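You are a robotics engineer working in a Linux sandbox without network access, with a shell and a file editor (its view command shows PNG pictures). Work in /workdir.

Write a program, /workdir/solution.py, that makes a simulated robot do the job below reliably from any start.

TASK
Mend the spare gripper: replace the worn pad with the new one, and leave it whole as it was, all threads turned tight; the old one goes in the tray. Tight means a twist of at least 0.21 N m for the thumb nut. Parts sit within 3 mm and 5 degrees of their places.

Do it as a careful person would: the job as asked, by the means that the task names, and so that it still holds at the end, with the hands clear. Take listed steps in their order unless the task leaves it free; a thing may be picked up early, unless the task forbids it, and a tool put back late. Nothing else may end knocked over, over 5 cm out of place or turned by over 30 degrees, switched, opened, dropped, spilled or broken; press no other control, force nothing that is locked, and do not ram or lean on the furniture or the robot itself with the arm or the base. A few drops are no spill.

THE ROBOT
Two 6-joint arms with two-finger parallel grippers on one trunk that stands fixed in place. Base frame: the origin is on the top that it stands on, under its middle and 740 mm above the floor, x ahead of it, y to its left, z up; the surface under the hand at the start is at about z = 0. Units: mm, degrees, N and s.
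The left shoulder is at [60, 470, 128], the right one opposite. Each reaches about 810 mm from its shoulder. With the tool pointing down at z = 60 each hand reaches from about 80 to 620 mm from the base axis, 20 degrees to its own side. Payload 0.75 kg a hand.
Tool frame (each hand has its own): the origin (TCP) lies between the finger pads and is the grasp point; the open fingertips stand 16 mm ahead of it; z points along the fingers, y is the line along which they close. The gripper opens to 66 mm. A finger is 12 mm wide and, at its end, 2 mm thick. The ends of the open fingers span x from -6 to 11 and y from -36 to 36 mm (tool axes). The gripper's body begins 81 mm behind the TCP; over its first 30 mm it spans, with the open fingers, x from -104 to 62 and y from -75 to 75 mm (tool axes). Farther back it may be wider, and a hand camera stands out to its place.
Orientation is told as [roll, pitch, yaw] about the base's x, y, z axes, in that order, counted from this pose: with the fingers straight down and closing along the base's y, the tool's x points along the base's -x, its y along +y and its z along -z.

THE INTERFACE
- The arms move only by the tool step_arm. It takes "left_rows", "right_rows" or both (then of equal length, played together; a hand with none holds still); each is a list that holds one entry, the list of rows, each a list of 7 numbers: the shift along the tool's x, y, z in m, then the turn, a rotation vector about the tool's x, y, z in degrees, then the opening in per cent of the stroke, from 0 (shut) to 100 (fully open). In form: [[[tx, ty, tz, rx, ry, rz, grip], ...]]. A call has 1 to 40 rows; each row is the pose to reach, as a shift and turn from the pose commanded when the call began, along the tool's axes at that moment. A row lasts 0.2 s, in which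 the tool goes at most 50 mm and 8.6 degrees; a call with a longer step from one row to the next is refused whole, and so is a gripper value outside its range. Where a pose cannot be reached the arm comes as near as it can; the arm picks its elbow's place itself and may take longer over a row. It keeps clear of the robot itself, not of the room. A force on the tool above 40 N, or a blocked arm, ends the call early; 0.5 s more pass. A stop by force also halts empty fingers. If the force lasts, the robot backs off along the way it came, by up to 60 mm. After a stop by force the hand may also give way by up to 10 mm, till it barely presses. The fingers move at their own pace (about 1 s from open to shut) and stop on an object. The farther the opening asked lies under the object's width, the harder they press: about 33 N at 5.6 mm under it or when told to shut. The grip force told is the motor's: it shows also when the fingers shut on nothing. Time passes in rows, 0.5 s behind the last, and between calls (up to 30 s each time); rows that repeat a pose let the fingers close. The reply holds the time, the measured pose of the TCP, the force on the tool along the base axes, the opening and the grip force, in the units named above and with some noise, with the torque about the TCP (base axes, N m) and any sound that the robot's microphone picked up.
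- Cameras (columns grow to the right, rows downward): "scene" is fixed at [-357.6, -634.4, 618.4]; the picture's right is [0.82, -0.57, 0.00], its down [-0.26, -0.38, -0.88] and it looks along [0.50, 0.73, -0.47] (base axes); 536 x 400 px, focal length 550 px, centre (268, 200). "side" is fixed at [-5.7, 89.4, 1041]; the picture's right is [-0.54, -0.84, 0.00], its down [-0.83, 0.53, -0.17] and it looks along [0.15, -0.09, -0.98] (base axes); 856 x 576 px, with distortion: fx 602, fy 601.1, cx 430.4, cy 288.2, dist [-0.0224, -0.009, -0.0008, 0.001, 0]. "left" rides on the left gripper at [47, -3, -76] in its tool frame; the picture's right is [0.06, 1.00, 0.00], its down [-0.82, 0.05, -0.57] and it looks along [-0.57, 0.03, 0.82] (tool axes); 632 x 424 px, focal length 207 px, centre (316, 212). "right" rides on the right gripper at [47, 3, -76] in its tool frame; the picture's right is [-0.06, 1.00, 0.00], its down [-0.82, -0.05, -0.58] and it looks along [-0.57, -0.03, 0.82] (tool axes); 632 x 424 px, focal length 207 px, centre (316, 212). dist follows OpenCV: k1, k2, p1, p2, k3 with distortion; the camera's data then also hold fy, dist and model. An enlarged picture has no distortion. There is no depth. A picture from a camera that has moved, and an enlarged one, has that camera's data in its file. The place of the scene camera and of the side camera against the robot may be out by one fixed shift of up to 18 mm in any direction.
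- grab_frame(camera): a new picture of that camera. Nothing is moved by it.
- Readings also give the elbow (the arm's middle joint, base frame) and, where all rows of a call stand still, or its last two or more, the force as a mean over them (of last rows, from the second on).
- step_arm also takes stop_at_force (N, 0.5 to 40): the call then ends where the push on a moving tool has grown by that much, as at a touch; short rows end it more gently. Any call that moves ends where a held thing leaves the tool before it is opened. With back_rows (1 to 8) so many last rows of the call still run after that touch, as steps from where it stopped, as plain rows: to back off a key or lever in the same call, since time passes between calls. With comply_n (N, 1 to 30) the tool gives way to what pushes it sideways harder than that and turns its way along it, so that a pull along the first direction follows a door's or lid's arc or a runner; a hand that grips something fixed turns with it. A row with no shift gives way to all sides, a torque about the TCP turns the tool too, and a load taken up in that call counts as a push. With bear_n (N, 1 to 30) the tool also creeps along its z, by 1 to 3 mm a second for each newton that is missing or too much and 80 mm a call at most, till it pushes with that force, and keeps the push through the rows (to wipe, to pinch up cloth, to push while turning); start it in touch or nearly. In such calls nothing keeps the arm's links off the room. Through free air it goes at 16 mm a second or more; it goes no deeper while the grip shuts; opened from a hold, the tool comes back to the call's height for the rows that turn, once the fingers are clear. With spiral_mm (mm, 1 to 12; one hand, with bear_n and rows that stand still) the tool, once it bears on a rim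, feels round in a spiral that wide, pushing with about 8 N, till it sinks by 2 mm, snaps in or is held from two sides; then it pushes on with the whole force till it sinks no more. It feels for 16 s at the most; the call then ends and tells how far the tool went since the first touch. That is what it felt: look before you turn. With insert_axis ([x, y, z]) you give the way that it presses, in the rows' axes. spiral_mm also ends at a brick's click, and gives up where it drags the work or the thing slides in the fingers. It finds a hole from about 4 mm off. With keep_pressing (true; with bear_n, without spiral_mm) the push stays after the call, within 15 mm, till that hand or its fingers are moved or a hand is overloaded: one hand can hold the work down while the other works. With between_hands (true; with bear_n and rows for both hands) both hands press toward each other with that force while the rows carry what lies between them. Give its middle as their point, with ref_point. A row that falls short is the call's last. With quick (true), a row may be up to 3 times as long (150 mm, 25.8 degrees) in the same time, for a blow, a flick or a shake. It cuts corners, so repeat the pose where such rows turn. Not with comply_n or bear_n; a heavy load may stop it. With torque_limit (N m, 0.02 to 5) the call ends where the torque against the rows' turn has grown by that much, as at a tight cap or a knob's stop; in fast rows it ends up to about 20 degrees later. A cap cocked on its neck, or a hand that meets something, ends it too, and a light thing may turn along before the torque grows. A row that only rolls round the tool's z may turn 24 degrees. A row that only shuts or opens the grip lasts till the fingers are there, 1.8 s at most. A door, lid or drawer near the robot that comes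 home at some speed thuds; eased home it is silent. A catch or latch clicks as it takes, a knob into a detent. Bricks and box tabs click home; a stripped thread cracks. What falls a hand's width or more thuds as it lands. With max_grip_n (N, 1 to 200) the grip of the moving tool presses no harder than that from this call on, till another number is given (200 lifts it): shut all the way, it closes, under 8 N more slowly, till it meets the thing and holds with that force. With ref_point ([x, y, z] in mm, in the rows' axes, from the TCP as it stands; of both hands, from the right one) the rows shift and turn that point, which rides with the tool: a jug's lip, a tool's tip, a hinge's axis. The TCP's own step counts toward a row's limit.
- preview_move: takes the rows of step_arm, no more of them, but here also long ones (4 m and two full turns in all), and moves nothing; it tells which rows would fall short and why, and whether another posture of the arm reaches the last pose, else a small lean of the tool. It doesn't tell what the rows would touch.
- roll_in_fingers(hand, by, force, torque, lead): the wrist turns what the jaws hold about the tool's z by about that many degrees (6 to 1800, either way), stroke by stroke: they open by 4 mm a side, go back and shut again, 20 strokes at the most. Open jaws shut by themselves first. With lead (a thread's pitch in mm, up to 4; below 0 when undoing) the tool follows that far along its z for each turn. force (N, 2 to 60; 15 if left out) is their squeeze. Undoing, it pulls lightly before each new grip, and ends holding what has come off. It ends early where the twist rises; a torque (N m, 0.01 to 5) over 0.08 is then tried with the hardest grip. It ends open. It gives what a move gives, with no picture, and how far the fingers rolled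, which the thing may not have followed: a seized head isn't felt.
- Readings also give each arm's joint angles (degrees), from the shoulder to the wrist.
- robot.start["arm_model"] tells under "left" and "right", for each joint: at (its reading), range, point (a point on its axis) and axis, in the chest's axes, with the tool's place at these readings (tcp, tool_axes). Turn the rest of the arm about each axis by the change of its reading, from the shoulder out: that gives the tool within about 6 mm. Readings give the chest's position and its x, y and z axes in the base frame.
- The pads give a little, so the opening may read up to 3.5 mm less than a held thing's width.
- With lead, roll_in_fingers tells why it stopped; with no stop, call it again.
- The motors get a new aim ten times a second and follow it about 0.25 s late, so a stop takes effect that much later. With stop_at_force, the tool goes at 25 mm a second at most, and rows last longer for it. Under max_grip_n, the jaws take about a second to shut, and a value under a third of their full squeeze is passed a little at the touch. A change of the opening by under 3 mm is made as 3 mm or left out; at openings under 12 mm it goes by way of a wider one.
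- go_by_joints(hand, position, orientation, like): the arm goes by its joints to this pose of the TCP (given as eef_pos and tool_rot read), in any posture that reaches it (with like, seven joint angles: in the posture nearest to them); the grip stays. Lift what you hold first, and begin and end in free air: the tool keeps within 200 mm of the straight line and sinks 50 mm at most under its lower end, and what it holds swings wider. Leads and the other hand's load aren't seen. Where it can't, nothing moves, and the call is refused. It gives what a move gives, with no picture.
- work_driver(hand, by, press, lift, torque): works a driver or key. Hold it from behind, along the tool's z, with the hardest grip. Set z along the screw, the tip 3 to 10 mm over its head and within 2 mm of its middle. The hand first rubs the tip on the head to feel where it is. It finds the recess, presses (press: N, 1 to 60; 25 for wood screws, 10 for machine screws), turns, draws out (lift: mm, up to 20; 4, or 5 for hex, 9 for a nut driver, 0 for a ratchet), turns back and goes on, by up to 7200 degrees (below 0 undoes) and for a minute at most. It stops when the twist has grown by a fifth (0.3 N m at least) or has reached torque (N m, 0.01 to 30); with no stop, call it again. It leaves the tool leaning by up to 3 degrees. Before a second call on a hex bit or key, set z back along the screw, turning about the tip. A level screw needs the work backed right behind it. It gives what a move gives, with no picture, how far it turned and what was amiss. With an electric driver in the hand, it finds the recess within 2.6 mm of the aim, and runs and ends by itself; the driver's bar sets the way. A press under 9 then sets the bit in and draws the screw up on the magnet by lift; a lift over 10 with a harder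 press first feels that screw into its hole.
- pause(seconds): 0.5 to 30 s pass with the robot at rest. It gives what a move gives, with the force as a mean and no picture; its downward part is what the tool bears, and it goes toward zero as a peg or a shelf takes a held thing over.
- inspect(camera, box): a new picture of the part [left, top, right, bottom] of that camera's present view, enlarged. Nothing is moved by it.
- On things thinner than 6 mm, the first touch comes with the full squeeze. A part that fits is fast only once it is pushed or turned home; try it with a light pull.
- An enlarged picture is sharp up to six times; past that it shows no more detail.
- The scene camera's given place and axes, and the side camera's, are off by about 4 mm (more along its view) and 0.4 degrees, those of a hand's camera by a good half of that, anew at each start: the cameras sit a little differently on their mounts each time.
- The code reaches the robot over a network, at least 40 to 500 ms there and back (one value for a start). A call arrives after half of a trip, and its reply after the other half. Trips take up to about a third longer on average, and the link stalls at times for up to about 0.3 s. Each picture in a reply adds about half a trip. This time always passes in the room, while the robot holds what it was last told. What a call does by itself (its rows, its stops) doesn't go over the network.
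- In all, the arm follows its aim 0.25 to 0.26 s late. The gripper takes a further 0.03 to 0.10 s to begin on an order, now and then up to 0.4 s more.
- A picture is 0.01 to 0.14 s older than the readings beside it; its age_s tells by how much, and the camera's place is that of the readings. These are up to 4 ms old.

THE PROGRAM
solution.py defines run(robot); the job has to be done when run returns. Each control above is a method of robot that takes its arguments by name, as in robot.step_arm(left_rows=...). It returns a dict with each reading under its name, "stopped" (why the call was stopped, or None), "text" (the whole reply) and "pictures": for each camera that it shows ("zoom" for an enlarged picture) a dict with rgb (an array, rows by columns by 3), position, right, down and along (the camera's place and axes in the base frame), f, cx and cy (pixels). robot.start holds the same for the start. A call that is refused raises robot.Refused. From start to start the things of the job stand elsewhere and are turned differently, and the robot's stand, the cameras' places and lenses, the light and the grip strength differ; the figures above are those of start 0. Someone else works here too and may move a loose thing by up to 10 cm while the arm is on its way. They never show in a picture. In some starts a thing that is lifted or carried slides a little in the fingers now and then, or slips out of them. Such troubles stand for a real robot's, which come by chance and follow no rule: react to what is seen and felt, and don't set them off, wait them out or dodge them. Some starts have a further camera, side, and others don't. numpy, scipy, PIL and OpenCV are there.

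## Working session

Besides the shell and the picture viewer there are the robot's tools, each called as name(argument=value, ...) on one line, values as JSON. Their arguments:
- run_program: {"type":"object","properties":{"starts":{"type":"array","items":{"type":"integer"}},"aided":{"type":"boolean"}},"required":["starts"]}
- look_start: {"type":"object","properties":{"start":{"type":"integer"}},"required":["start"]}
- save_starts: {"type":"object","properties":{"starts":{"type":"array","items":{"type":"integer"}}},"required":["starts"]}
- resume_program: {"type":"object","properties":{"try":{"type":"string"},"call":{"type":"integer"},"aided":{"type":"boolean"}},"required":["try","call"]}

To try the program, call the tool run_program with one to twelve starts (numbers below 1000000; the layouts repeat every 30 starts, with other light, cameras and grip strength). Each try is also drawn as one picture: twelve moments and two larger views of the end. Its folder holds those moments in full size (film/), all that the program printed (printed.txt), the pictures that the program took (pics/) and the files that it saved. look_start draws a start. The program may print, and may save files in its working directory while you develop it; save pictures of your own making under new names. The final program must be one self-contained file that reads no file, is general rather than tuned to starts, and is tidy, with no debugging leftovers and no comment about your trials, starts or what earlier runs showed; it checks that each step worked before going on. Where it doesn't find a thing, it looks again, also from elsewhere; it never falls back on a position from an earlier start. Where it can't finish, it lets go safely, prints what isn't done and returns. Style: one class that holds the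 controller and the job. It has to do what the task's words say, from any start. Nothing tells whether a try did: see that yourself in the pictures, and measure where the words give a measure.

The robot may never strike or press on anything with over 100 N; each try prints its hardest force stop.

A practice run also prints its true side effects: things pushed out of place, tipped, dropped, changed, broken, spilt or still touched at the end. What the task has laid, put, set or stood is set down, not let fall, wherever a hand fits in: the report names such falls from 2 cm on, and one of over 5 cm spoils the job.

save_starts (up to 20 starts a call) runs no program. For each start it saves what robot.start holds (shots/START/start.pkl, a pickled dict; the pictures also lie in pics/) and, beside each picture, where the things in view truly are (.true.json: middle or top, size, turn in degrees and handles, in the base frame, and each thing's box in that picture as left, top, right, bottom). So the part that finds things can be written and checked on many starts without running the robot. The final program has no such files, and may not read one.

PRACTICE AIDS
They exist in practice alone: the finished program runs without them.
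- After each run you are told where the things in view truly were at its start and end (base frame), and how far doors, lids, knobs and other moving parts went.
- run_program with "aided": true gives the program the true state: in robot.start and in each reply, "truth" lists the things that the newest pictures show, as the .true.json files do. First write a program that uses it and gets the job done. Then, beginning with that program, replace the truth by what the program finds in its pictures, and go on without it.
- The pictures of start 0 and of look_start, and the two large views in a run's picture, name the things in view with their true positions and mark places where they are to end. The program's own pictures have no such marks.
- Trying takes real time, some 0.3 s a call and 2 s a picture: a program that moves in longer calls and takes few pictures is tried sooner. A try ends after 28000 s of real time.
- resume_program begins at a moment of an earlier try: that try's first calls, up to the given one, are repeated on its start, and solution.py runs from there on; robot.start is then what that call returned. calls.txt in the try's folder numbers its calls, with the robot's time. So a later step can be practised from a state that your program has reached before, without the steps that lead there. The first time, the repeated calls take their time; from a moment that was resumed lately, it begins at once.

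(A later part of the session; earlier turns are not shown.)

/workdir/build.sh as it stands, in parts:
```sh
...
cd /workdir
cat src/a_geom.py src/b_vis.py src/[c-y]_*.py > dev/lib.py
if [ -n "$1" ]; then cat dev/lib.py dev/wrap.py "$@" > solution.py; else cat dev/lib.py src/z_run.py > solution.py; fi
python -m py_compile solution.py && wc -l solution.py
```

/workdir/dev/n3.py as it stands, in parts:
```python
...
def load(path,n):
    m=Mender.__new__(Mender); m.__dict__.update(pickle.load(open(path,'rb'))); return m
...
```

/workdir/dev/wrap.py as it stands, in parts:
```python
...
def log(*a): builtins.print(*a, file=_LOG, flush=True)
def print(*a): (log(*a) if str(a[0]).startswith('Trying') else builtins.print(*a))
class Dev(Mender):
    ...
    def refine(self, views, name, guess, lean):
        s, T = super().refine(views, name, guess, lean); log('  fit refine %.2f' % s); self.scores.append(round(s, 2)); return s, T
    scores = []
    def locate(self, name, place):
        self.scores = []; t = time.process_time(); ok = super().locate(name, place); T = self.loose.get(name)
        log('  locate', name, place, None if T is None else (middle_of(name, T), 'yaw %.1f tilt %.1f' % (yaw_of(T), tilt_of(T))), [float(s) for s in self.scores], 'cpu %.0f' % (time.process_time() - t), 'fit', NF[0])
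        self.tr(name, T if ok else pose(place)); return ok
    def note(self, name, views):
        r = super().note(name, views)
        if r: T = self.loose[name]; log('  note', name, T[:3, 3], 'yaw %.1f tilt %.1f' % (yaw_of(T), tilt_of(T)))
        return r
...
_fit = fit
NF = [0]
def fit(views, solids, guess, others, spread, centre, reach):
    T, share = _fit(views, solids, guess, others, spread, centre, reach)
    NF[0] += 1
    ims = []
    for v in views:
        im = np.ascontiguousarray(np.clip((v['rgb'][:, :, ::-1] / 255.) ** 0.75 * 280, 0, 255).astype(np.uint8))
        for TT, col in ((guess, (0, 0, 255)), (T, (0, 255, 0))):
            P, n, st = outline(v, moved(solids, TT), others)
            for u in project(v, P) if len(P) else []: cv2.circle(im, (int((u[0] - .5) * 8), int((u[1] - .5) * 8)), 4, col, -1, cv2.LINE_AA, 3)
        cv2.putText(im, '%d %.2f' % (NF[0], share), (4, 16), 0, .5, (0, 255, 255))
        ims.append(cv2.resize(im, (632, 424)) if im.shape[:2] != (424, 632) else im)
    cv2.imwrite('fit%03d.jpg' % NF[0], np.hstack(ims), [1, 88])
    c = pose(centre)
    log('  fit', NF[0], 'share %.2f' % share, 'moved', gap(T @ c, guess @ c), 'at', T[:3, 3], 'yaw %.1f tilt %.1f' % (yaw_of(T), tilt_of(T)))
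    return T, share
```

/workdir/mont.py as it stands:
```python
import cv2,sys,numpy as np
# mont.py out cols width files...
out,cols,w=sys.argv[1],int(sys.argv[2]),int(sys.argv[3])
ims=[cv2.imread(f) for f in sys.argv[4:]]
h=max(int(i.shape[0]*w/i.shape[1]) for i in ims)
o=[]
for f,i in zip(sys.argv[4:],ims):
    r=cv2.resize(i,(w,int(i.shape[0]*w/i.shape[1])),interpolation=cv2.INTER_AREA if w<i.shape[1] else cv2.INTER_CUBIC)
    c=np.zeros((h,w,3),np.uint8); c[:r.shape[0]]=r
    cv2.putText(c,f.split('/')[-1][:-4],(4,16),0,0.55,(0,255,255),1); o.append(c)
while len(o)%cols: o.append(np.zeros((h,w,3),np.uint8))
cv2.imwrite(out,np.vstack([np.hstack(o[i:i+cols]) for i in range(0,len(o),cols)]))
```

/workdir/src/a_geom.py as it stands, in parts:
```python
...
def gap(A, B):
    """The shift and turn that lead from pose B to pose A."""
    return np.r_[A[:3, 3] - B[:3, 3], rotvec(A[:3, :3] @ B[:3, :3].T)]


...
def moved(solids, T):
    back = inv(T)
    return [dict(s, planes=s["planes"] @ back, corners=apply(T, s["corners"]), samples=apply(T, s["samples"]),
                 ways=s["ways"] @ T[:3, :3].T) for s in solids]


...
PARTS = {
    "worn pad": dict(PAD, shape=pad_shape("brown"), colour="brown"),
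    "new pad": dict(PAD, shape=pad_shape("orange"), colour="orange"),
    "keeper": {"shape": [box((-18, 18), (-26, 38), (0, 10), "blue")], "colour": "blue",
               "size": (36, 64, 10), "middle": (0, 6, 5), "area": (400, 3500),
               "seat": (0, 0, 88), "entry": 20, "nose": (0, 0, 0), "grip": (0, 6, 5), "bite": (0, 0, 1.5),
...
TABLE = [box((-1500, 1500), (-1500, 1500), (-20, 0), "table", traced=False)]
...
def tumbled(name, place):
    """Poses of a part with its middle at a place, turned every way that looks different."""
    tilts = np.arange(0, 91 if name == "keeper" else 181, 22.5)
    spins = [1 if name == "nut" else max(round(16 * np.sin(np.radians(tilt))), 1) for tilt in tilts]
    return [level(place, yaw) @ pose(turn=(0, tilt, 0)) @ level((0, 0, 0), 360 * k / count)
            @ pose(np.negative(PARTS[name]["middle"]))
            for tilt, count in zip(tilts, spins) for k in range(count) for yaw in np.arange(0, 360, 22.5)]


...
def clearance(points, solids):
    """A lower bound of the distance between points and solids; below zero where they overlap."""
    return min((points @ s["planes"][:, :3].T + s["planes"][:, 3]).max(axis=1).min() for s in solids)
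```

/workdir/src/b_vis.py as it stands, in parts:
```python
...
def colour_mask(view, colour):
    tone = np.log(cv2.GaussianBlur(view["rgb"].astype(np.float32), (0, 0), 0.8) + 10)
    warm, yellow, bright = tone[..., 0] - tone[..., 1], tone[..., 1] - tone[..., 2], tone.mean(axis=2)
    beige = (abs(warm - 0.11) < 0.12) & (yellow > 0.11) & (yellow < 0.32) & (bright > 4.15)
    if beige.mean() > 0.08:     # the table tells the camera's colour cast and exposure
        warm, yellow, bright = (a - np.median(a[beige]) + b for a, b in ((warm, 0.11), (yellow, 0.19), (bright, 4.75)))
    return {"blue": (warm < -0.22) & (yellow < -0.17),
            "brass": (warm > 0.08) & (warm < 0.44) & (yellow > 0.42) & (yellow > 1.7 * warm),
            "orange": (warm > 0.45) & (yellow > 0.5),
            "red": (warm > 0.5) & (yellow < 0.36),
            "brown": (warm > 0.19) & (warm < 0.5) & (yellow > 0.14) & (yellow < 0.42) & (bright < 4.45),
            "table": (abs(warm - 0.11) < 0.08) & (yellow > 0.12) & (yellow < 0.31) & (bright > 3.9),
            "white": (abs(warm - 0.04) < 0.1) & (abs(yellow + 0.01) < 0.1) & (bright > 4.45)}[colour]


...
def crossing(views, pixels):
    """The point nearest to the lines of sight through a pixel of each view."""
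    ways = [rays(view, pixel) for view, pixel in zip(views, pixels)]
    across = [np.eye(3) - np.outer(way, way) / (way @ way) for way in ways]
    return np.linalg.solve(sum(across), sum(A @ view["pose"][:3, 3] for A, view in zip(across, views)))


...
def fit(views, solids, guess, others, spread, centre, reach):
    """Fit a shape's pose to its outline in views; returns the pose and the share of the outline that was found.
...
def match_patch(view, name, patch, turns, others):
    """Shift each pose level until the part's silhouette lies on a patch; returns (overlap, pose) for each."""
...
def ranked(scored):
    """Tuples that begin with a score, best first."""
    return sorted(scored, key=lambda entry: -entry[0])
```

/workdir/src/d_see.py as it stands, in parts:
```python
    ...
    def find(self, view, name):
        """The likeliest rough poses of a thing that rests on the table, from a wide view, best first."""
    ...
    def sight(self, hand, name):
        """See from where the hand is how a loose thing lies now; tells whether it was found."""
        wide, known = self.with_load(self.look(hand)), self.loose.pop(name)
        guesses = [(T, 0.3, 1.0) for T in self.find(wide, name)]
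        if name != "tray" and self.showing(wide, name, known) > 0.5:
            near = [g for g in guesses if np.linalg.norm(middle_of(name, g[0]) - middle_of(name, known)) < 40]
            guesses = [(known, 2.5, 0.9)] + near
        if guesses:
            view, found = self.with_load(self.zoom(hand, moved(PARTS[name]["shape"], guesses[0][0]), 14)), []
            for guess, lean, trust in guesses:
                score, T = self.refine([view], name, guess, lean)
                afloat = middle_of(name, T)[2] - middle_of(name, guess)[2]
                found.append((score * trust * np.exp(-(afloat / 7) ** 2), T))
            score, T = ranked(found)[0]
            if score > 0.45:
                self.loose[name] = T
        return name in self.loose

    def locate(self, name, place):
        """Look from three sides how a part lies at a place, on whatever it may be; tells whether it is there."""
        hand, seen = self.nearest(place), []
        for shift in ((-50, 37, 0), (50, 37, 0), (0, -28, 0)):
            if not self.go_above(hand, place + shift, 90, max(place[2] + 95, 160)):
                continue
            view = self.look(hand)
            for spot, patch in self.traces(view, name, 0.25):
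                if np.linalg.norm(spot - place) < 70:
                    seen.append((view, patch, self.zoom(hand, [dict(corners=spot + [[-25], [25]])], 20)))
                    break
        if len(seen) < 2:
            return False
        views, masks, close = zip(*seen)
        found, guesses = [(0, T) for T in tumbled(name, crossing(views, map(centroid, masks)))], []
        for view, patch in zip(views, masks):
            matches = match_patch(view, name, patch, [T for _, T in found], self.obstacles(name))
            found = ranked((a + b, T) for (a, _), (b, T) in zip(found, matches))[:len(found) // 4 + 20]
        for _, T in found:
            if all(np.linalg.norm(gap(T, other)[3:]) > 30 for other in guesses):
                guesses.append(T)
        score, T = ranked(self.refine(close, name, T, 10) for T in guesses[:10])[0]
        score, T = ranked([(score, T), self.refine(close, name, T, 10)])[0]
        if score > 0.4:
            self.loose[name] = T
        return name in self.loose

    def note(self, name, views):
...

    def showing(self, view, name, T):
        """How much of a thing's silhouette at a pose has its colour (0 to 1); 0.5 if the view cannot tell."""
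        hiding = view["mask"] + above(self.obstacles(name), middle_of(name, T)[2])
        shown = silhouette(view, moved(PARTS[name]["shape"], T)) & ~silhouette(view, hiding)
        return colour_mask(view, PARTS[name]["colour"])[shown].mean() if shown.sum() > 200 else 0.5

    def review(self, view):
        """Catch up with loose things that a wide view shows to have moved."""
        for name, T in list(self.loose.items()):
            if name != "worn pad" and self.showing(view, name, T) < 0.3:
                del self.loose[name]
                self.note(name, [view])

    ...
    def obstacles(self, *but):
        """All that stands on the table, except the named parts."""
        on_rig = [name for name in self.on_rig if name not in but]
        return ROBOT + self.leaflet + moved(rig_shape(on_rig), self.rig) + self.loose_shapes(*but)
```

View /tmp/m.png

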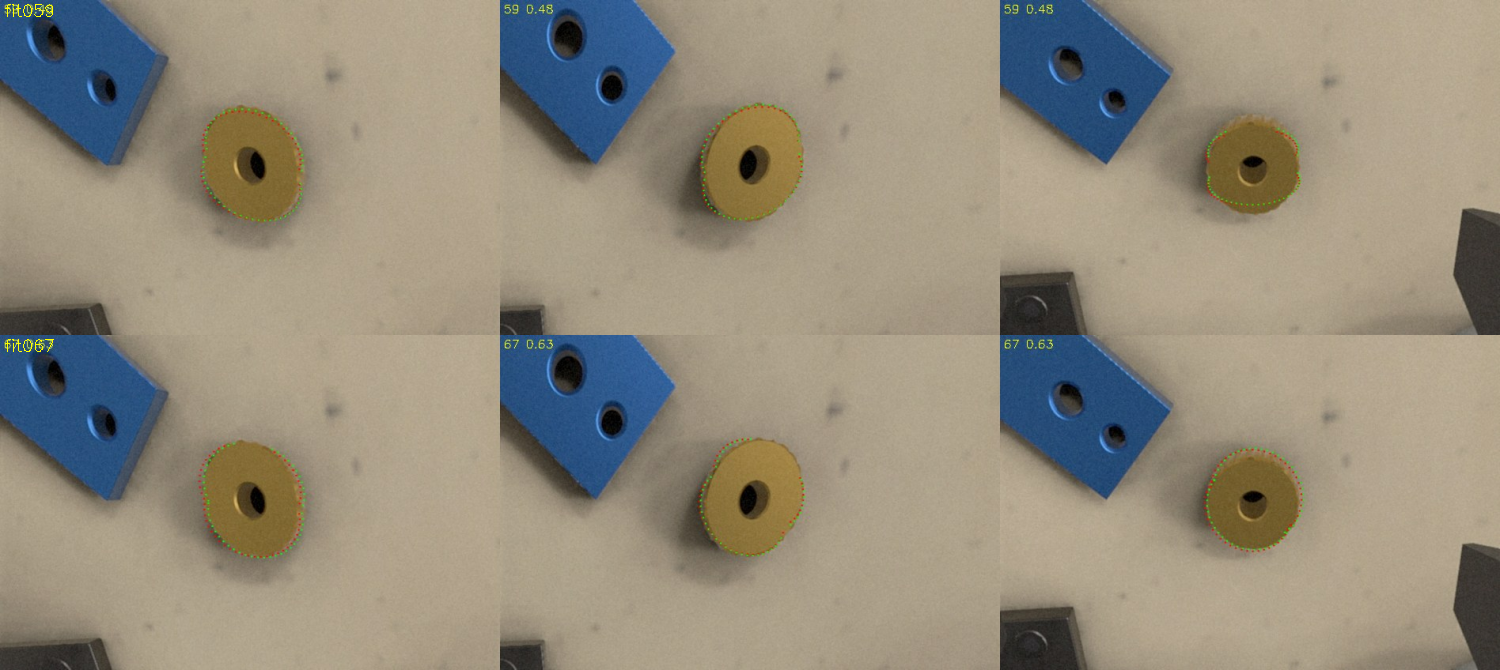

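View /tmp/m2.png

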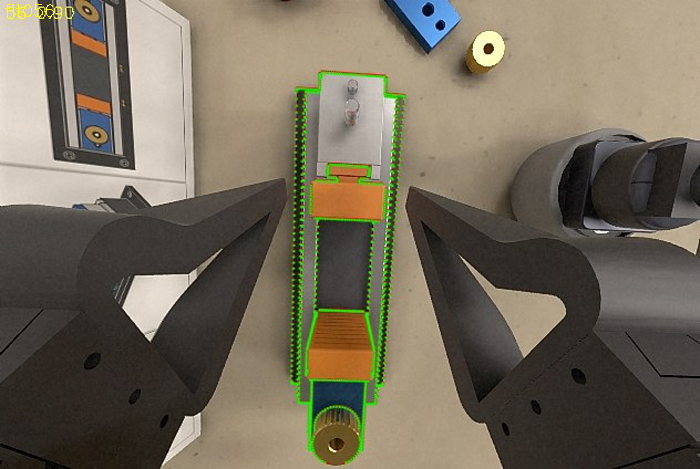

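```bash
cd /workdir; ls runs/020_start0/pics | sed -n 1,400p | grep -E "^1[67]" | head -30; python - <<'E'
import cv2,glob,numpy as np
for f in sorted(glob.glob('/workdir/runs/020_start0/pics/*left.png'))[-2:]:
    im=cv2.imread(f)[:,:,::-1]; print(f); print(im[36:62:4,428:452:6].reshape(-1,12))
E
```

```text
162_left.json
162_left.png
163_zoom.json
163_zoom.png
172_zoom.json
172_zoom.png
177_left.json
177_left.png
178_zoom.json
178_zoom.png
179_zoom.json
179_zoom.png
/workdir/runs/020_start0/pics/207_left.png
[[ 66  50   0 236 233 161 237 233 158 237 232 154]
 [248 240 173 236 234 162  34  11   0 246 239 163]
 [239 237 175 241 236 167  50  25   3 252 243 179]
 [246 243 176 237 235 163  37  15   0 239 233 154]
 [224 208 144 235 233 160 237 233 159 237 233 151]
 [ 89  61  17 240 235 162 237 233 156 242 234 152]
 [ 75  51  11  82  54   8  61  45   0 112  91  63]]
/workdir/runs/020_start0/pics/210_left.png
[[118 104  83 128 111  91 133 116  91 136 119  94]
 [134 117  94 137 120  96 139 120  95 140 122  99]
 [139 121  97 142 126 101 136 119  93 139 121  97]
 [141 124  99 141 126  99 143 124  99 143 125  99]
 [145 129 102 143 125  99 141 124  99 140 123  97]
 [141 127  99 144 128 101 145 130 103 143 126 103]
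 [143 126 100 142 127 101 145 129 102 142 125 100]]
```

```bash
cd /workdir; python - <<'E'
import re
def sub(f,a,b):
    s=open(f).read(); assert s.count(a)==1,(f,a,s.count(a)); open(f,'w').write(s.replace(a,b))
sub('src/b_vis.py','''    return {"blue": (warm < -0.22) & (yellow < -0.17),
            "brass": (warm > 0.08) & (warm < 0.44) & (yellow > 0.42) & (yellow > 1.7 * warm),
''','''    glare = (bright > 5.05) & (yellow > 0.25) & (yellow > warm + 0.24)
    return {"blue": (warm < -0.22) & (yellow < -0.17),
            "brass": (warm < 0.44) & (yellow > 1.7 * warm) & ((warm > 0.08) & (yellow > 0.42) | glare),
''')
sub('src/d_see.py','''        if len(seen) < 2:
            return False
        views, masks, close = zip(*seen)
        found, guesses = [(0, T) for T in tumbled(name, crossing(views, map(centroid, masks)))], []
        for view, patch in zip(views, masks):
            matches = match_patch(view, name, patch, [T for _, T in found], self.obstacles(name))
            found = ranked((a + b, T) for (a, _), (b, T) in zip(found, matches))[:len(found) // 4 + 20]
        for _, T in found:
            if all(np.linalg.norm(gap(T, other)[3:]) > 30 for other in guesses):
                guesses.append(T)
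        score, T = ranked(self.refine(close, name, T, 10) for T in guesses[:10])[0]
        score, T = ranked([(score, T), self.refine(close, name, T, 10)])[0]
        if score > 0.4:
            self.loose[name] = T
        return name in self.loose
''','''        score, T = self.make_out(name, *zip(*seen)) if len(seen) > 1 else (0, None)
        if score > 0.4:
            self.loose[name] = T
        return name in self.loose

    def make_out(self, name, views, masks, close):
        """The pose of a part that wide views show as patches, fitted to close views, and how well it shows there."""
        found = [(0, T) for T in tumbled(name, crossing(views, map(centroid, masks)))]
        for view, patch in zip(views, masks):
            matches = match_patch(view, name, patch, [T for _, T in found], self.obstacles(name))
            found = ranked((a + b, T) for (a, _), (b, T) in zip(found, matches))[:len(found) // 3 + 30]
        guesses = self.find(views[-1], name)
        for _, T in found:
            if len(guesses) < 24 and all(np.linalg.norm(gap(T, other)[3:]) > 30 for other in guesses):
                guesses.append(T)
        fits, around = [], TABLE + self.obstacles(name)
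        for guess in guesses:
            score, T = self.refine(close, name, self.refine(close, name, guess, 10)[1], 10)
            points = np.vstack([s[key] for s in moved(PARTS[name]["shape"], T) for key in ("corners", "samples")])
            fits.append((score * (0.7 + 0.3 * np.exp(-(clearance(points, around) / 4) ** 2)), T))
            if len(fits) > 5 and ranked(fits)[0][0] > 0.8:
                break
        return ranked(fits)[0]
''')
sub('src/d_see.py','''    def showing(self, view, name, T):
        """How much of a thing's silhouette at a pose has its colour (0 to 1); 0.5 if the view cannot tell."""
''','''    def showing(self, view, name, T, colour):
        """How much of a thing's silhouette at a pose has a colour (0 to 1); 0.5 if the view cannot tell."""
''')
sub('src/d_see.py','''colour_mask(view, PARTS[name]["colour"])[shown].mean()''','''colour_mask(view, colour)[shown].mean()''')
sub('src/d_see.py','''self.showing(wide, name, known) > 0.5''','''self.showing(wide, name, known, PARTS[name]["colour"]) > 0.5''')
sub('src/d_see.py','''            if name != "worn pad" and self.showing(view, name, T) < 0.3:
''','''            if self.showing(view, name, T, "table") > 0.7:
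''')
sub('src/a_geom.py','''            for tilt, count in zip(tilts, spins) for k in range(count) for yaw in np.arange(0, 360, 22.5)]''',
'''            for tilt, count in zip(tilts, spins) for k in range(count)
            for yaw in np.arange(0, 1 if name == "nut" and tilt % 180 == 0 else 360, 22.5)]''')
sub('dev/wrap.py','''    def note(self, name, views):''','''    def make_out(self, name, views, masks, close):
        d = {k: v for k, v in self.__dict__.items() if k not in ('robot', 'rec', 'lens')}; d['now'] = {k: v for k, v in self.now.items() if k != 'pictures'}
        global QUIET; QUIET = True
        try: s, T = super().make_out(name, views, masks, close)
        finally: QUIET = False
        pickle.dump((d, name, views, masks, close, s, T), open('mo_%d.pkl' % self.ncall, 'wb'))
        fit(close, PARTS[name]['shape'], T, TABLE + self.obstacles(name), [1e-3] * 6, (0, 0, 0), 2); log('  make_out %.2f' % s)
        return s, T
    def note(self, name, views):''')
sub('dev/wrap.py','''    NF[0] += 1
''','''    if QUIET: return T, share
    NF[0] += 1
''')
sub('dev/wrap.py','NF = [0]','NF = [0]; QUIET = False')
sub('dev/wrap.py',"log('  fit refine %.2f' % s); self.scores","QUIET or log('  fit refine %.2f' % s); self.scores")
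sub('dev/wrap.py',"[float(s) for s in self.scores]","len(self.scores) // 2, [float(s) for s in sorted(self.scores[1::2])[::-1][:4]]")
E
./build.sh dev/chaos.py; du -sh runs; df -h /workdir | tail -1
```

```text
1717 solution.py
3.0G	runs
/dev/vda        252G  4.6G   77G   6% /
```

run_program(starts=[2,23,25,26,27,28], aided=true)

```text
start 2: the program ran to its end; ended at 299 s after 182 calls; force stops 0; side effects: grip nut right is still touched; picture: runs/021_start2/film.png
truly, at the start (base frame, mm): finger pad middle [270.0, 124.0, 88.0], turned 90.0 degrees; pad keeper middle [270.0, 162.0, 93.0], turned 90.0 degrees; new pad middle [135.0, 52.0, 26.0], turned -46.0 degrees; pad keeper middle [270.0, -22.0, 93.0], turned -90.0 degrees; thumb nut middle [270.0, 168.0, 107.0], turned -90.0 degrees; thumb nut middle [270.0, -28.0, 107.0], turned -90.0 degrees; worn pad middle [270.0, 16.0, 88.0], turned -90.0 degrees; scrap tray top [151.0, -179.0, 4.0], turned -89.0 degrees; leaflet middle [469.0, -28.0, 133.0], turned -91.0 degrees; tray middle [151.0, -179.0, 15.0], turned -89.0 degrees
truly, at the end (base frame, mm): finger pad middle [270.0, 124.0, 88.0], turned 90.0 degrees; pad keeper middle [270.0, 162.0, 93.0], turned 90.0 degrees; new pad middle [135.0, 52.0, 26.0], turned -46.0 degrees; pad keeper middle [269.0, -22.0, 99.0], turned -77.0 degrees; thumb nut middle [270.0, 168.0, 107.0], turned -90.0 degrees; thumb nut middle [30.0, -51.0, 15.0], turned -167.0 degrees; worn pad middle [270.0, 16.0, 88.0], turned -90.0 degrees; scrap tray top [151.0, -179.0, 4.0], turned -89.0 degrees
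not done the spare gripper is not to be seen

start 23: the program ran to its end; ended at 2811 s after 1329 calls; force stops 0; side effects: grip pad worn was dropped, not set down; picture: runs/021_start23/film.png
truly, at the start (base frame, mm): finger pad middle [220.0, 74.0, 88.0], turned 90.0 degrees; pad keeper middle [220.0, 112.0, 93.0], turned 90.0 degrees; new pad middle [254.0, 256.0, 26.0], turned 156.0 degrees; pad keeper middle [220.0, -72.0, 93.0], turned -90.0 degrees; thumb nut middle [220.0, 118.0, 107.0], turned -90.0 degrees; thumb nut middle [220.0, -78.0, 107.0], turned -90.0 degrees; worn pad middle [220.0, -34.0, 88.0], turned -90.0 degrees; scrap tray top [256.0, -242.0, 4.0], turned -112.0 degrees; leaflet middle [493.0, -7.0, 133.0], turned -105.0 degrees; tray middle [256.0, -242.0, 15.0], turned -112.0 degrees
truly, at the end (base frame, mm): finger pad middle [220.0, 75.0, 88.0], turned 90.0 degrees; pad keeper middle [220.0, 112.0, 93.0], turned 90.0 degrees; new pad middle [254.0, 256.0, 26.0], turned 156.0 degrees; pad keeper middle [8.0, -154.0, 5.0], turned -72.0 degrees; thumb nut middle [220.0, 118.0, 107.0], turned -90.0 degrees; thumb nut middle [103.0, -163.0, 9.0], turned -15.0 degrees; worn pad middle [111.0, 12.0, 17.0], turned 143.0 degrees; scrap tray top [256.0, -242.0, 4.0], turned -112.0 degrees; tray middle [256.0, -242.0, 15.0], turned -112.0 degrees; leaflet middle [493.0, -7.0, 133.0], turned -105.0 degrees
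not done the worn pad lies where neither hand can take it

start 25: the program ran to its end; ended at 1146 s after 551 calls; force stops 0; side effects: none; picture: runs/021_start25/film.png
truly, at the start (base frame, mm): finger pad middle [270.0, 24.0, 88.0], turned 90.0 degrees; pad keeper middle [270.0, 62.0, 93.0], turned 90.0 degrees; new pad middle [200.0, 182.0, 26.0], turned 144.0 degrees; pad keeper middle [270.0, -122.0, 93.0], turned -90.0 degrees; thumb nut middle [270.0, 68.0, 107.0], turned -90.0 degrees; thumb nut middle [270.0, -128.0, 107.0], turned -90.0 degrees; worn pad middle [270.0, -84.0, 88.0], turned -90.0 degrees; scrap tray top [190.0, -258.0, 4.0], turned -99.0 degrees; leaflet middle [553.0, -78.0, 133.0], turned -87.0 degrees; tray middle [190.0, -258.0, 15.0], turned -99.0 degrees
truly, at the end (base frame, mm): finger pad middle [270.0, 24.0, 88.0], turned 90.0 degrees; pad keeper middle [270.0, 62.0, 93.0], turned 90.0 degrees; new pad middle [270.0, -84.0, 88.0], turned -90.0 degrees; pad keeper middle [269.0, -122.0, 93.0], turned -90.0 degrees; thumb nut middle [270.0, 68.0, 107.0], turned -90.0 degrees; thumb nut middle [270.0, -128.0, 107.0], turned -173.0 degrees; worn pad middle [188.0, -283.0, 18.0], turned -8.0 degrees; scrap tray top [189.0, -263.0, 4.0], turned -97.0 degrees; tray middle [189.0, -263.0, 15.0], turned -97.0 degrees
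done

start 26: the program ran to its end; ended at 287 s after 154 calls; force stops 0; side effects: grip keeper right is still touched; picture: runs/021_start26/film.png
truly, at the start (base frame, mm): finger pad middle [270.0, 74.0, 88.0], turned 90.0 degrees; pad keeper middle [270.0, 112.0, 93.0], turned 90.0 degrees; new pad middle [145.0, 111.0, 26.0], turned -116.0 degrees; pad keeper middle [270.0, -72.0, 93.0], turned -90.0 degrees; thumb nut middle [270.0, 118.0, 107.0], turned -90.0 degrees; thumb nut middle [270.0, -78.0, 107.0], turned -90.0 degrees; worn pad middle [270.0, -34.0, 88.0], turned -90.0 degrees; scrap tray top [266.0, -256.0, 4.0], turned -116.0 degrees; tray middle [266.0, -256.0, 15.0], turned -116.0 degrees; leaflet middle [560.0, -27.0, 133.0], turned -83.0 degrees
truly, at the end (base frame, mm): finger pad middle [270.0, 74.0, 88.0], turned 90.0 degrees; pad keeper middle [270.0, 112.0, 93.0], turned 90.0 degrees; new pad middle [145.0, 111.0, 26.0], turned -116.0 degrees; pad keeper middle [270.0, -70.0, 184.0], turned -90.0 degrees; thumb nut middle [270.0, 118.0, 107.0], turned -90.0 degrees; thumb nut middle [166.0, -159.0, 9.0], turned 109.0 degrees; worn pad middle [270.0, -34.0, 88.0], turned -90.0 degrees; scrap tray top [266.0, -256.0, 4.0], turned -116.0 degrees; tray middle [266.0, -256.0, 15.0], turned -116.0 degrees; leaflet middle [560.0, -27.0, 133.0], turned -83.0 degrees
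not done there is no room on the table for the keeper

start 27: the program ran to its end; ended at 3172 s after 2026 calls; force stops 0; side effects: none; picture: runs/021_start27/film.png
truly, at the start (base frame, mm): finger pad middle [270.0, 74.0, 88.0], turned 90.0 degrees; pad keeper middle [270.0, 112.0, 93.0], turned 90.0 degrees; new pad middle [273.0, 290.0, 26.0], turned 121.0 degrees; pad keeper middle [270.0, -72.0, 93.0], turned -90.0 degrees; thumb nut middle [270.0, 118.0, 107.0], turned -90.0 degrees; thumb nut middle [270.0, -78.0, 107.0], turned -90.0 degrees; worn pad middle [270.0, -34.0, 88.0], turned -90.0 degrees; scrap tray top [139.0, -204.0, 4.0], turned -52.0 degrees; tray middle [139.0, -204.0, 15.0], turned -52.0 degrees; leaflet middle [548.0, -53.0, 133.0], turned -72.0 degrees
truly, at the end (base frame, mm): 
not done too many steps were needed

start 28: the program ran to its end; ended at 837 s after 419 calls; force stops 0; side effects: none; picture: runs/021_start28/film.png
truly, at the start (base frame, mm): finger pad middle [270.0, -26.0, 88.0], turned 90.0 degrees; pad keeper middle [270.0, 12.0, 93.0], turned 90.0 degrees; new pad middle [214.0, 157.0, 26.0], turned -88.0 degrees; pad keeper middle [270.0, -172.0, 93.0], turned -90.0 degrees; thumb nut middle [270.0, 18.0, 107.0], turned -90.0 degrees; thumb nut middle [270.0, -178.0, 107.0], turned -90.0 degrees; worn pad middle [270.0, -134.0, 88.0], turned -90.0 degrees; scrap tray top [240.0, -358.0, 4.0], turned -86.0 degrees; leaflet middle [453.0, -207.0, 133.0], turned -89.0 degrees; tray middle [240.0, -358.0, 15.0], turned -86.0 degrees
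truly, at the end (base frame, mm): finger pad middle [270.0, -26.0, 88.0], turned 90.0 degrees; pad keeper middle [270.0, 12.0, 93.0], turned 90.0 degrees; new pad middle [270.0, -134.0, 88.0], turned -91.0 degrees; pad keeper middle [180.0, -229.0, 5.0], turned -91.0 degrees; thumb nut middle [270.0, 18.0, 107.0], turned -90.0 degrees; thumb nut middle [142.0, -244.0, 9.0], turned 31.0 degrees; worn pad middle [243.0, -364.0, 30.0], turned 4.0 degrees; scrap tray top [240.0, -358.0, 4.0], turned -86.0 degrees; tray middle [240.0, -358.0, 15.0], turned -86.0 degrees; leaflet middle [453.0, -207.0, 133.0], turned -89.0 degrees
not done the keeper lies where neither hand can take it
```

```bash
cd /workdir; cat > dev/ev.sh <<'E'
#!/bin/bash
# usage: ev.sh run [n lines]
grep -E -A1 "locate" $1/log.txt | grep truth > /dev/null
awk '/^STEP/{sub(/loose.*/,"");print;next} /TROUBLE|DROP|STOP|TEXT|DONE|FAILED|next_grip|  sight /{print;next} /  locate/{print;getline;if($0~/truth/)print}' $1/log.txt | sed -e 's/array//g; s/  */ /g; s/; the commanded pose is now the measured one//' | cut -c1-190 | head -${2:-60}
E
chmod +x dev/ev.sh; for k in 2 26; do echo == $k; dev/ev.sh runs/021_start$k 45; done
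```

```text
== 2
STEP ['worn pad', 'keeper', 'nut'] held {} 
STEP ['worn pad', 'keeper'] held {'right': 'nut'} 
DROP nut [244.6 -31.98 147.97]
TROUBLE 75 the nut was let fall
STEP ['worn pad', 'keeper'] held {} 
 locate nut [ 32.36 -46.06 12. ] (([ 33.08, -48.25, 13.95]), 'yaw -173.3 tilt 87.0') 24 [0.6, 0.55, 0.54, 0.52] cpu 6 fit 18
 truth nut [30.0, -50.0, 15.0] -167.0 87 mine-true [ 3.74 -1.17 -1.21] yaw -96.3 tilt 87.0
STEP ['worn pad', 'keeper'] held {} 
TROUBLE 103 the fingers did not close on the keeper
STEP ['worn pad', 'keeper'] held {} 
TROUBLE 108 the right hand cannot reach [272. -14. 345.]
STEP ['worn pad', 'keeper'] held {} 
TROUBLE 112 the right hand cannot reach [273. -12. 346.]
STEP ['worn pad', 'keeper'] held {} 
TROUBLE 116 the right hand cannot reach [274. -12. 346.]
STEP ['worn pad', 'keeper'] held {} 
TROUBLE 120 the right hand cannot reach [274. -12. 348.]
STEP ['worn pad', 'keeper'] held {} 
TROUBLE 124 the right hand cannot reach [273. -13. 350.]
STEP ['worn pad', 'keeper'] held {} 
TROUBLE 128 the right hand cannot reach [273. -13. 351.]
STEP ['worn pad', 'keeper'] held {} 
TROUBLE 132 the right hand cannot reach [274. -13. 352.]
STEP ['worn pad', 'keeper'] held {} 
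TROUBLE 136 the right hand cannot reach [274. -11. 353.]
STEP ['worn pad', 'keeper'] held {} 
TROUBLE 140 the right hand cannot reach [274. -11. 353.]
STEP ['worn pad', 'keeper'] held {} 
TROUBLE 144 the right hand cannot reach [274. -12. 356.]
STEP ['worn pad', 'keeper'] held {} 
TROUBLE 148 the right hand cannot reach [274. -13. 357.]
STEP ['worn pad', 'keeper'] held {} 
TROUBLE 152 the right hand cannot reach [274. -14. 359.]
STEP ['worn pad', 'keeper'] held {} 
TROUBLE 156 the right hand cannot reach [275. -13. 361.]
STEP ['worn pad', 'keeper'] held {} 
TROUBLE 160 the right hand cannot reach [275. -12. 363.]
STEP ['worn pad', 'keeper'] held {} 
TROUBLE 164 the right hand cannot reach [275. -12. 367.]
STEP ['worn pad', 'keeper'] held {} 
TROUBLE 168 the right hand cannot reach [275. -12. 371.]
STEP ['worn pad', 'keeper'] held {} 
TROUBLE 173 the right hand cannot reach [274. -13. 367.]
STEP ['worn pad', 'keeper'] held {} 
TROUBLE 177 the right hand cannot reach [274. -10. 385.]
== 26
STEP ['worn pad', 'keeper', 'nut'] held {} 
STEP ['worn pad', 'keeper'] held {'right': 'nut'} 
STEP ['worn pad', 'keeper'] held {} 
STEP ['worn pad'] held {'right': 'keeper'} 
DROP keeper [220.58 -98.46 149.01]
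TROUBLE 90 the keeper was let fall
STEP ['worn pad'] held {} 
 locate keeper [261.63 -84.22 111.63] (([265.33, -73.97, 92.67]), 'yaw 1.9 tilt 4.1') 19 [0.61, 0.61, 0.61, 0.57] cpu 11 fit 21
 truth keeper [269.0, -72.0, 93.0] -87.0 0 mine-true [-3.67 -1.97 -0.33] yaw -1.1 tilt 4.1
STEP ['worn pad'] held {} 
 next_grip keeper right yaw 90 tilt 0 None
 sight right keeper (([265.6 , -79.42, 86.88]), 'yaw 1.8 tilt 2.4')
 next_grip keeper right yaw 90 tilt 0 None
DROP keeper [266.91 -68.79 149.36]
TROUBLE 112 the keeper was let fall
STEP ['worn pad'] held {} 
 locate keeper [266.55 -82.48 113. ] (([266.29, -73.67, 93.12]), 'yaw -2.6 tilt 5.1') 20 [0.68, 0.68, 0.6, 0.6] cpu 13 fit 23
 truth keeper [270.0, -72.0, 93.0] -92.0 0 mine-true [-3.71 -1.67 0.12] yaw -0.6 tilt 5.1
STEP ['worn pad'] held {} 
 next_grip keeper right yaw 90 tilt 0 None
 sight right keeper (([266.03, -78.97, 86.71]), 'yaw -2.5 tilt 4.0')
 next_grip keeper right yaw 90 tilt 0 None
STEP ['worn pad'] held {'right': 'keeper'} 
TROUBLE 135 there is no room on the table for the keeper
STEP ['worn pad'] held {'right': 'keeper'} 
TROUBLE 137 there is no room on the table for the keeper
STEP ['worn pad'] held {'right': 'keeper'} 
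TROUBLE 138 there is no room on the table for the keeper
STEP ['worn pad'] held {'right': 'keeper'} 
TROUBLE 139 there is no room on the table for the keeper
STEP ['worn pad'] held {'right': 'keeper'} 
TROUBLE 140 there is no room on the table for the keeper
STEP ['worn pad'] held {'right': 'keeper'} 
TROUBLE 141 there is no room on the table for the keeper
STEP ['worn pad'] held {'right': 'keeper'} 
TROUBLE 142 there is no room on the table for the keeper
STEP ['worn pad'] held {'right': 'keeper'} 
TROUBLE 143 there is no room on the table for the keeper
STEP ['worn pad'] held {'right': 'keeper'} 
TROUBLE 144 there is no room on the table for the keeper
STEP ['worn pad'] held {'right': 'keeper'} 
TROUBLE 145 there is no room on the table for the keeper
STEP ['worn pad'] held {'right': 'keeper'} 
TROUBLE 146 there is no room on the table for the keeper
STEP ['worn pad'] held {'right': 'keeper'} 
```

```bash
cd /workdir; python mont.py /tmp/m.png 1 1500 runs/021_start2/fit018.jpg runs/021_start26/fit021.jpg runs/021_start26/fit023.jpg; sed -n '/checkpoint s04/,/checkpoint s06/p' runs/021_start2/log.txt | cut -c1-200
```

```text
=== checkpoint s04 87 t 151.1 real 184
STEP ['worn pad', 'keeper'] held {} loose {'tray': [157.0, -182.0, 0.0], 'new pad': [132.0, 55.0, 0.0], 'nut': [36.0, -60.0, 13.0]} binned False
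  fit 19 share 0.89 moved [ 0.67  0.8   0.77 -0.16  0.13  0.34] at [275.14 -24.2    0.85] yaw 0.7 tilt 0.2
  fit 20 share 0.89 moved [-0.41  0.07 -0.4  -0.1  -0.08 -0.07] at [274.82 -24.29   0.5 ] yaw 0.7 tilt 0.3
  zero right [ 0.02 -0.45 -0.14  2.03 -3.07 -1.73] rig [275.48 -23.94] 0.55
  settle 9 [205.72 406.8  -52.11  -3.2   -0.44   0.75]
TROUBLE 103 the fingers did not close on the keeper
=== checkpoint t04 103 t 186.0 real 222
Trying again: the fingers did not close on the keeper.
=== checkpoint s05 105 t 189.1 real 226
STEP ['worn pad', 'keeper'] held {} loose {'tray': [157.0, -182.0, 0.0], 'new pad': [132.0, 55.0, 0.0], 'nut': [36.0, -60.0, 13.0]} binned False
  fit 21 share 0.82 moved [-4.26  2.52 -1.2  -0.32 -0.23  0.02] at [271.6  -21.93  -1.03] yaw 0.6 tilt 0.4
  fit 22 share 0.78 moved [ 0.52 -0.75 -0.35  0.3   0.04  0.24] at [272.18 -22.21  -1.53] yaw 0.8 tilt 0.2
  zero right [ 0.15 -0.41 -0.21  2.02 -3.03 -1.37] rig [274.57 -23.4 ] 0.32
TROUBLE 108 the right hand cannot reach [272. -14. 345.]
=== checkpoint t05 108 t 191.1 real 234
Trying again: the right hand cannot reach [272. -14. 345.].
=== checkpoint s06 109 t 194.8 real 236
```

View /tmp/m.png

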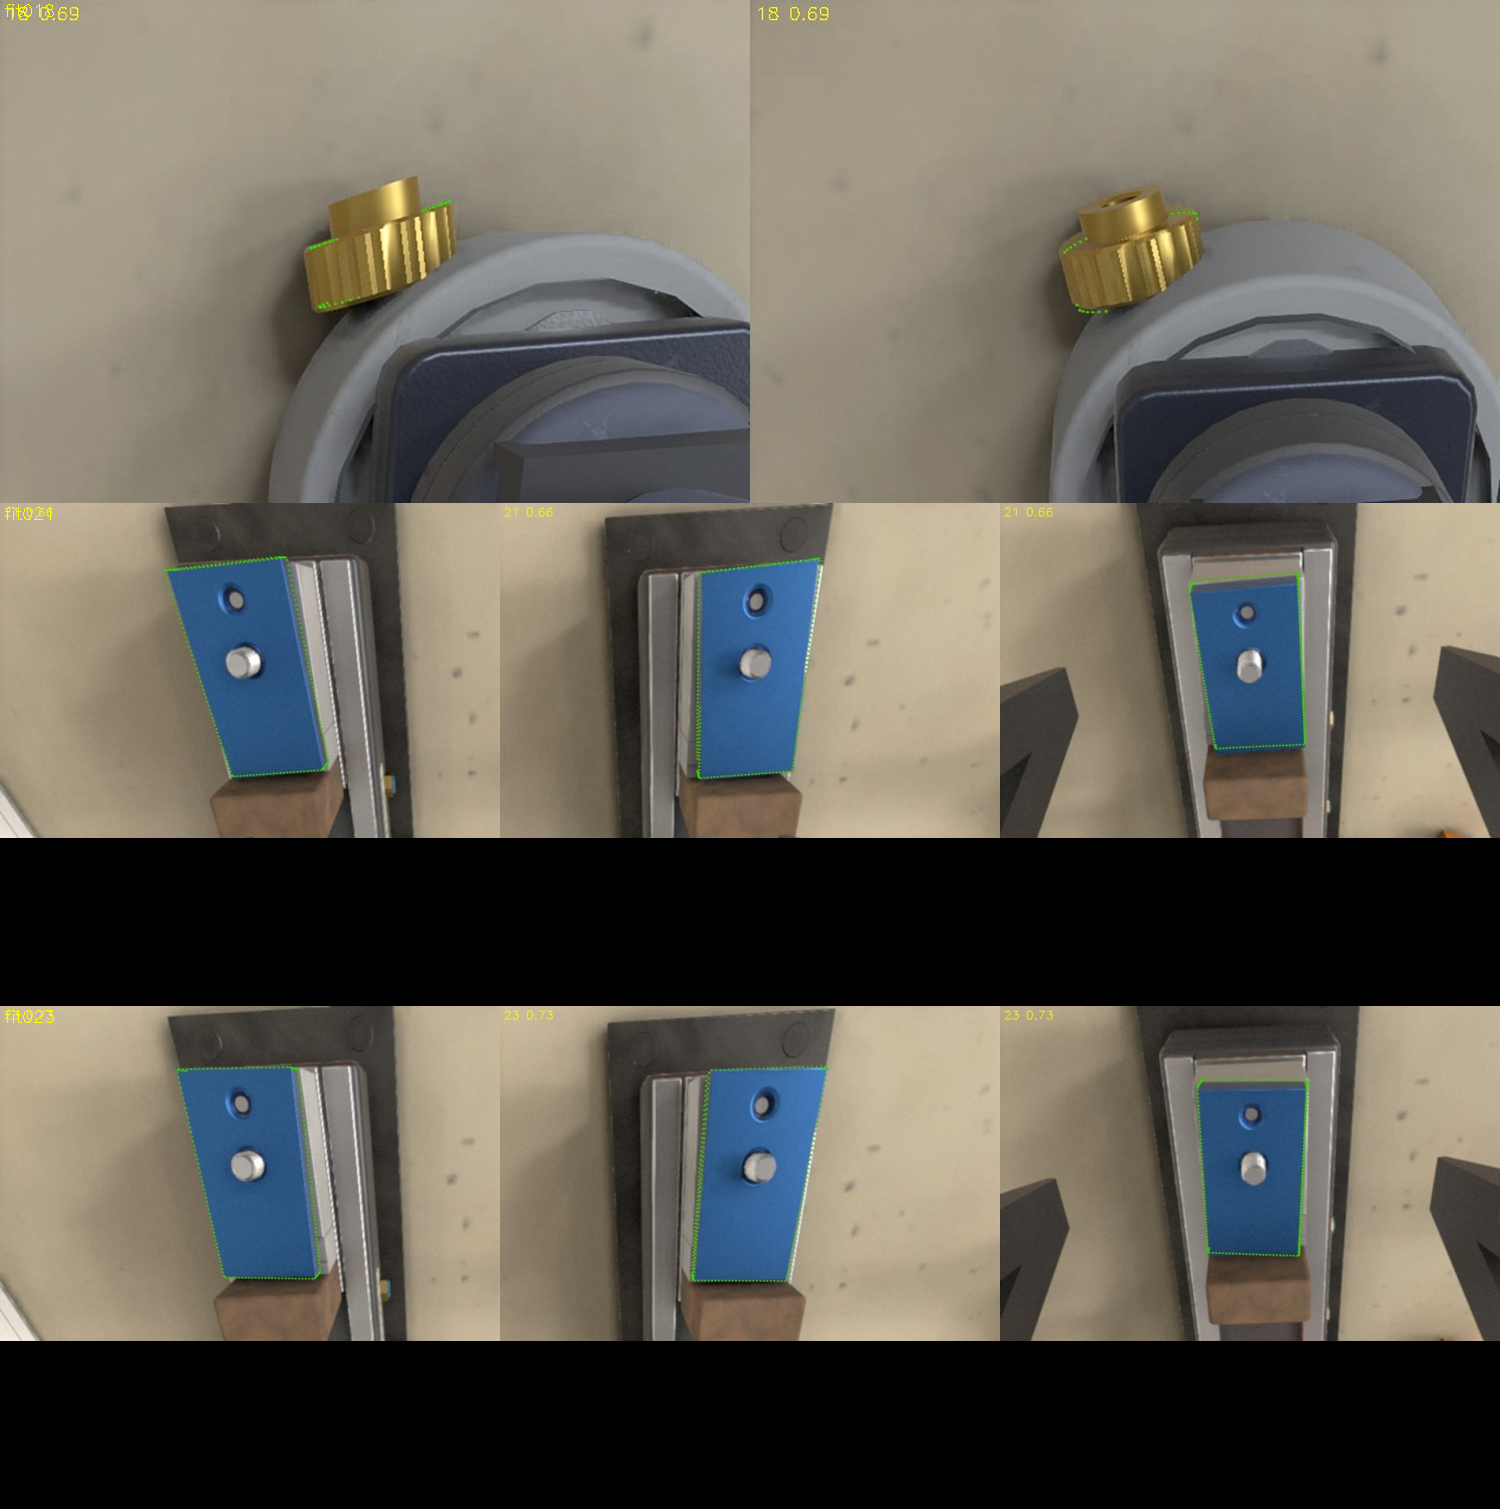

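```bash
cd /workdir/dev; python - <<'E'
from rec import *
R=pickle.load(open('/workdir/runs/021_start2/rec.pkl','rb'))
for i in list(range(72,78))+list(range(87,104)):
    c,a,r=R[i]
    if c=='step_arm':
        h='right'; rows=np.array(a.get(h+'_rows',a.get('left_rows'))[0]); print(i+1,len(rows),rows[-1]*[1000,1000,1000,1,1,1,1],r[h+'_eef_pos'],r[h+'_tool_rot'],r[h+'_opening'],r['stopped'])
    else: print(i+1,c)
E
cd ..; sed -n '/checkpoint s05/,/checkpoint s06/p' runs/021_start26/log.txt | cut -c1-200;  sed -n '/checkpoint s08/,/checkpoint t09/p' runs/021_start26/log.txt | cut -c1-200
```

```text
73 9 [ -0.28   1.68 -26.71  -0.43  -0.55  -0.12   0.  ] [277.9, -37.0, 160.5] [3.6, -1.7, -145.9] 28.1 None
74 8 [-33.34 -12.14  19.82  -0.67   0.02  28.17  54.7 ] [248.4, -44.5, 144.0] [4.3, 0.7, -173.8] 36.3 None
75 2 [0 0 0 0 0 0 0] [247.9, -44.2, 144.0] [4.1, 0.6, -173.9] 0.0 None
76 2 [ 0.    0.    0.    0.    0.    0.   18.18] [247.4, -45.0, 144.0] [4.4, 0.5, -173.9] 11.9 None
77 13 [  4.17   0.11 -40.81  -0.59  -0.37   0.08  18.18] [247.0, -44.5, 191.1] [4.1, 0.7, -174.2] 11.9 None
78 21 [ -6.09  49.07 -37.65  -0.48  -0.84  98.41 100.  ] [244.7, -85.9, 227.5] [-0.4, 4.2, 87.9] 66.0 None
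88 12 [ -66.17 -238.23   26.43   -2.16    1.08    0.1    78.79] [286.0, -30.5, 213.7] [-0.2, 5.0, 88.4] 52.1 None
89 grab_frame
90 inspect
91 4 [  1.73   8.87 -74.56   0.01  -0.33  -0.36  78.79] [287.1, -27.0, 257.1] [-0.6, 3.8, 88.0] 52.1 None
92 40 [ -5.2    2.81 107.68  -0.52   0.66  -0.34  78.79] [286.5, -28.0, 252.3] [0.0, 4.9, 88.2] 52.1 None
93 8 [-0.22  0.11  9.15  0.1   0.09 -0.03 78.79] [287.8, -25.8, 237.4] [0.1, 5.2, 88.4] 52.1 None
94 9 [251.34 113.07 100.82  -0.03  -1.27   0.18  78.79] [165.4, -281.2, 163.4] [-0.3, 3.0, 88.6] 52.1 None
95 9 [-232.75  -74.88   47.78    1.11   -0.03   -1.08   78.79] [249.7, -66.5, 107.1] [-0.8, 4.6, 88.5] 51.2 None
96 5 [ -17.12  -45.6  -140.9    -1.17    1.14    1.2    78.79] [289.6, -30.4, 244.9] [-0.4, 4.1, 88.1] 52.1 None
97 8 [174.58  88.01  65.82   0.11  -0.98  -0.21  78.79] [200.6, -205.8, 191.0] [-0.5, 3.6, 88.1] 52.1 None
98 6 [-165.91  -60.      0.18    0.47   -0.21   -0.29   78.79] [264.5, -46.8, 180.7] [-0.6, 3.4, 88.6] 52.1 None
99 8 [ -6.22 -23.24 -53.72  -0.34   1.54   0.36  78.79] [265.9, -39.8, 285.3] [-0.3, 3.8, 88.2] 52.1 None
100 40 [865.07 391.84 389.01  -0.86  -1.47   2.39  78.79] [82.6, -425.4, 143.0] [-0.6, 1.4, 88.0] 52.1 None
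101 2 [-32.41 -12.69 -12.75   0.04  -0.02   0.08  78.79] [93.9, -397.6, 149.3] [-0.1, 2.0, 88.1] 52.1 None
102 40 [-662.94 -316.85  -22.02   -0.01   -0.75   -4.33   78.79] [73.5, -434.3, 158.8] [-0.4, 1.1, 87.9] 52.1 None
103 2 [0. 0. 0. 0. 0. 0. 0.] [72.3, -434.3, 158.4] [-0.4, 1.2, 88.2] 0.0 None
104 2 [ 0.    0.    0.    0.    0.    0.   18.18] [72.2, -434.7, 158.2] [-0.4, 1.2, 88.2] 11.9 None
=== checkpoint s05 92 t 159.8 real 185
STEP ['worn pad'] held {} loose {'tray': [257.0, -253.0, 0.0], 'new pad': [147.0, 118.0, 0.0], 'nut': [161.0, -160.0, 0.0]} binned False
  fit 21 share 0.66 moved [ 0. -0. -0.  0.  0. -0.] at [265.26 -80.19  87.95] yaw 1.9 tilt 4.1
  make_out 0.55
  locate keeper [261.63 -84.22 111.63] (array([265.33, -73.97,  92.67]), 'yaw 1.9 tilt 4.1') 19 [0.61, 0.61, 0.61, 0.57] cpu 11 fit 21
     truth keeper [269.0, -72.0, 93.0] -87.0 0 mine-true [-3.67 -1.97 -0.33] yaw -1.1 tilt 4.1
=== checkpoint s06 103 t 167.2 real 207
=== checkpoint s08 125 t 203.9 real 262
STEP ['worn pad'] held {} loose {'tray': [257.0, -253.0, 0.0], 'new pad': [147.0, 118.0, 0.0], 'nut': [161.0, -160.0, 0.0], 'keeper': [266.0, -80.0, 88.0]} binned False
  next_grip keeper right yaw 90 tilt 0 None
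  fit 24 share 0.95 moved [ 0.35  0.67 -1.42 -0.02 -1.02  0.12] at [266.64 -73.    91.7 ] yaw 0.1 tilt 1.0
  fit refine 0.93
  sight right keeper (array([266.03, -78.97,  86.71]), 'yaw -2.5 tilt 4.0')
     truth keeper [270.0, -72.0, 93.0] -92.0 0 mine-true [-3.36 -1.   -1.3 ] yaw -0.5 tilt 4.0
  next_grip keeper right yaw 90 tilt 0 None
  settle 2 [ 0.14 -0.06  0.82  0.02  0.03 -0.06]
  fit 25 share 0.88 moved [ 0.1   0.55  0.75 -0.68 -0.27  1.36] at [265.94 -78.15 128.48] yaw -0.8 tilt 3.8
  fit 26 share 0.89 moved [ 0.12  0.56  4.64 -0.71 -0.48  1.36] at [265.96 -78.14 128.37] yaw -0.8 tilt 3.6
  fit 27 share 0.26 moved [ 0.44  1.36  1.67  1.94 -0.   -0.47] at [266.08 -77.19 121.14] yaw -2.7 tilt 4.6
  fit 28 share 0.21 moved [ 0.14  2.17  0.45  0.01 -0.17  1.28] at [265.97 -76.5  116.11] yaw -0.9 tilt 3.9
  fit 29 share 0.20 moved [ 0.13  2.71  0.32  0.07 -0.16  1.24] at [265.95 -75.95 111.97] yaw -1.0 tilt 3.9
  fit 30 share 0.88 moved [ 0.09  0.53 -3.15 -0.65 -0.07  1.36] at [265.92 -78.17 128.58] yaw -0.8 tilt 4.0
  fit 31 share 0.69 moved [-0.28  0.02 -5.11 -3.97 -0.07  0.6 ] at [265.47 -78.83 130.97] yaw -1.6 tilt 5.4
  fit 32 share 0.92 moved [ 0.27  0.55  0.45 -1.64 -3.21  1.44] at [266.26 -78.19 128.27] yaw -0.8 tilt 1.6
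  held True keeper [-0.26  5.37  2.42] tool z in part [-0.06  0.03 -1.  ] open 35.7
     truth keeper [270.0, -72.0, 134.0] -90.0 0 mine-true [-3.59 -0.08 -0.87] yaw -0.8 tilt 1.6
=== checkpoint s09 135 t 230.3 real 288
STEP ['worn pad'] held {'right': 'keeper'} loose {'tray': [257.0, -253.0, 0.0], 'new pad': [147.0, 118.0, 0.0], 'nut': [161.0, -160.0, 0.0]} binned False
TROUBLE 135 there is no room on the table for the keeper
=== checkpoint t09 135 t 230.3 real 290
```

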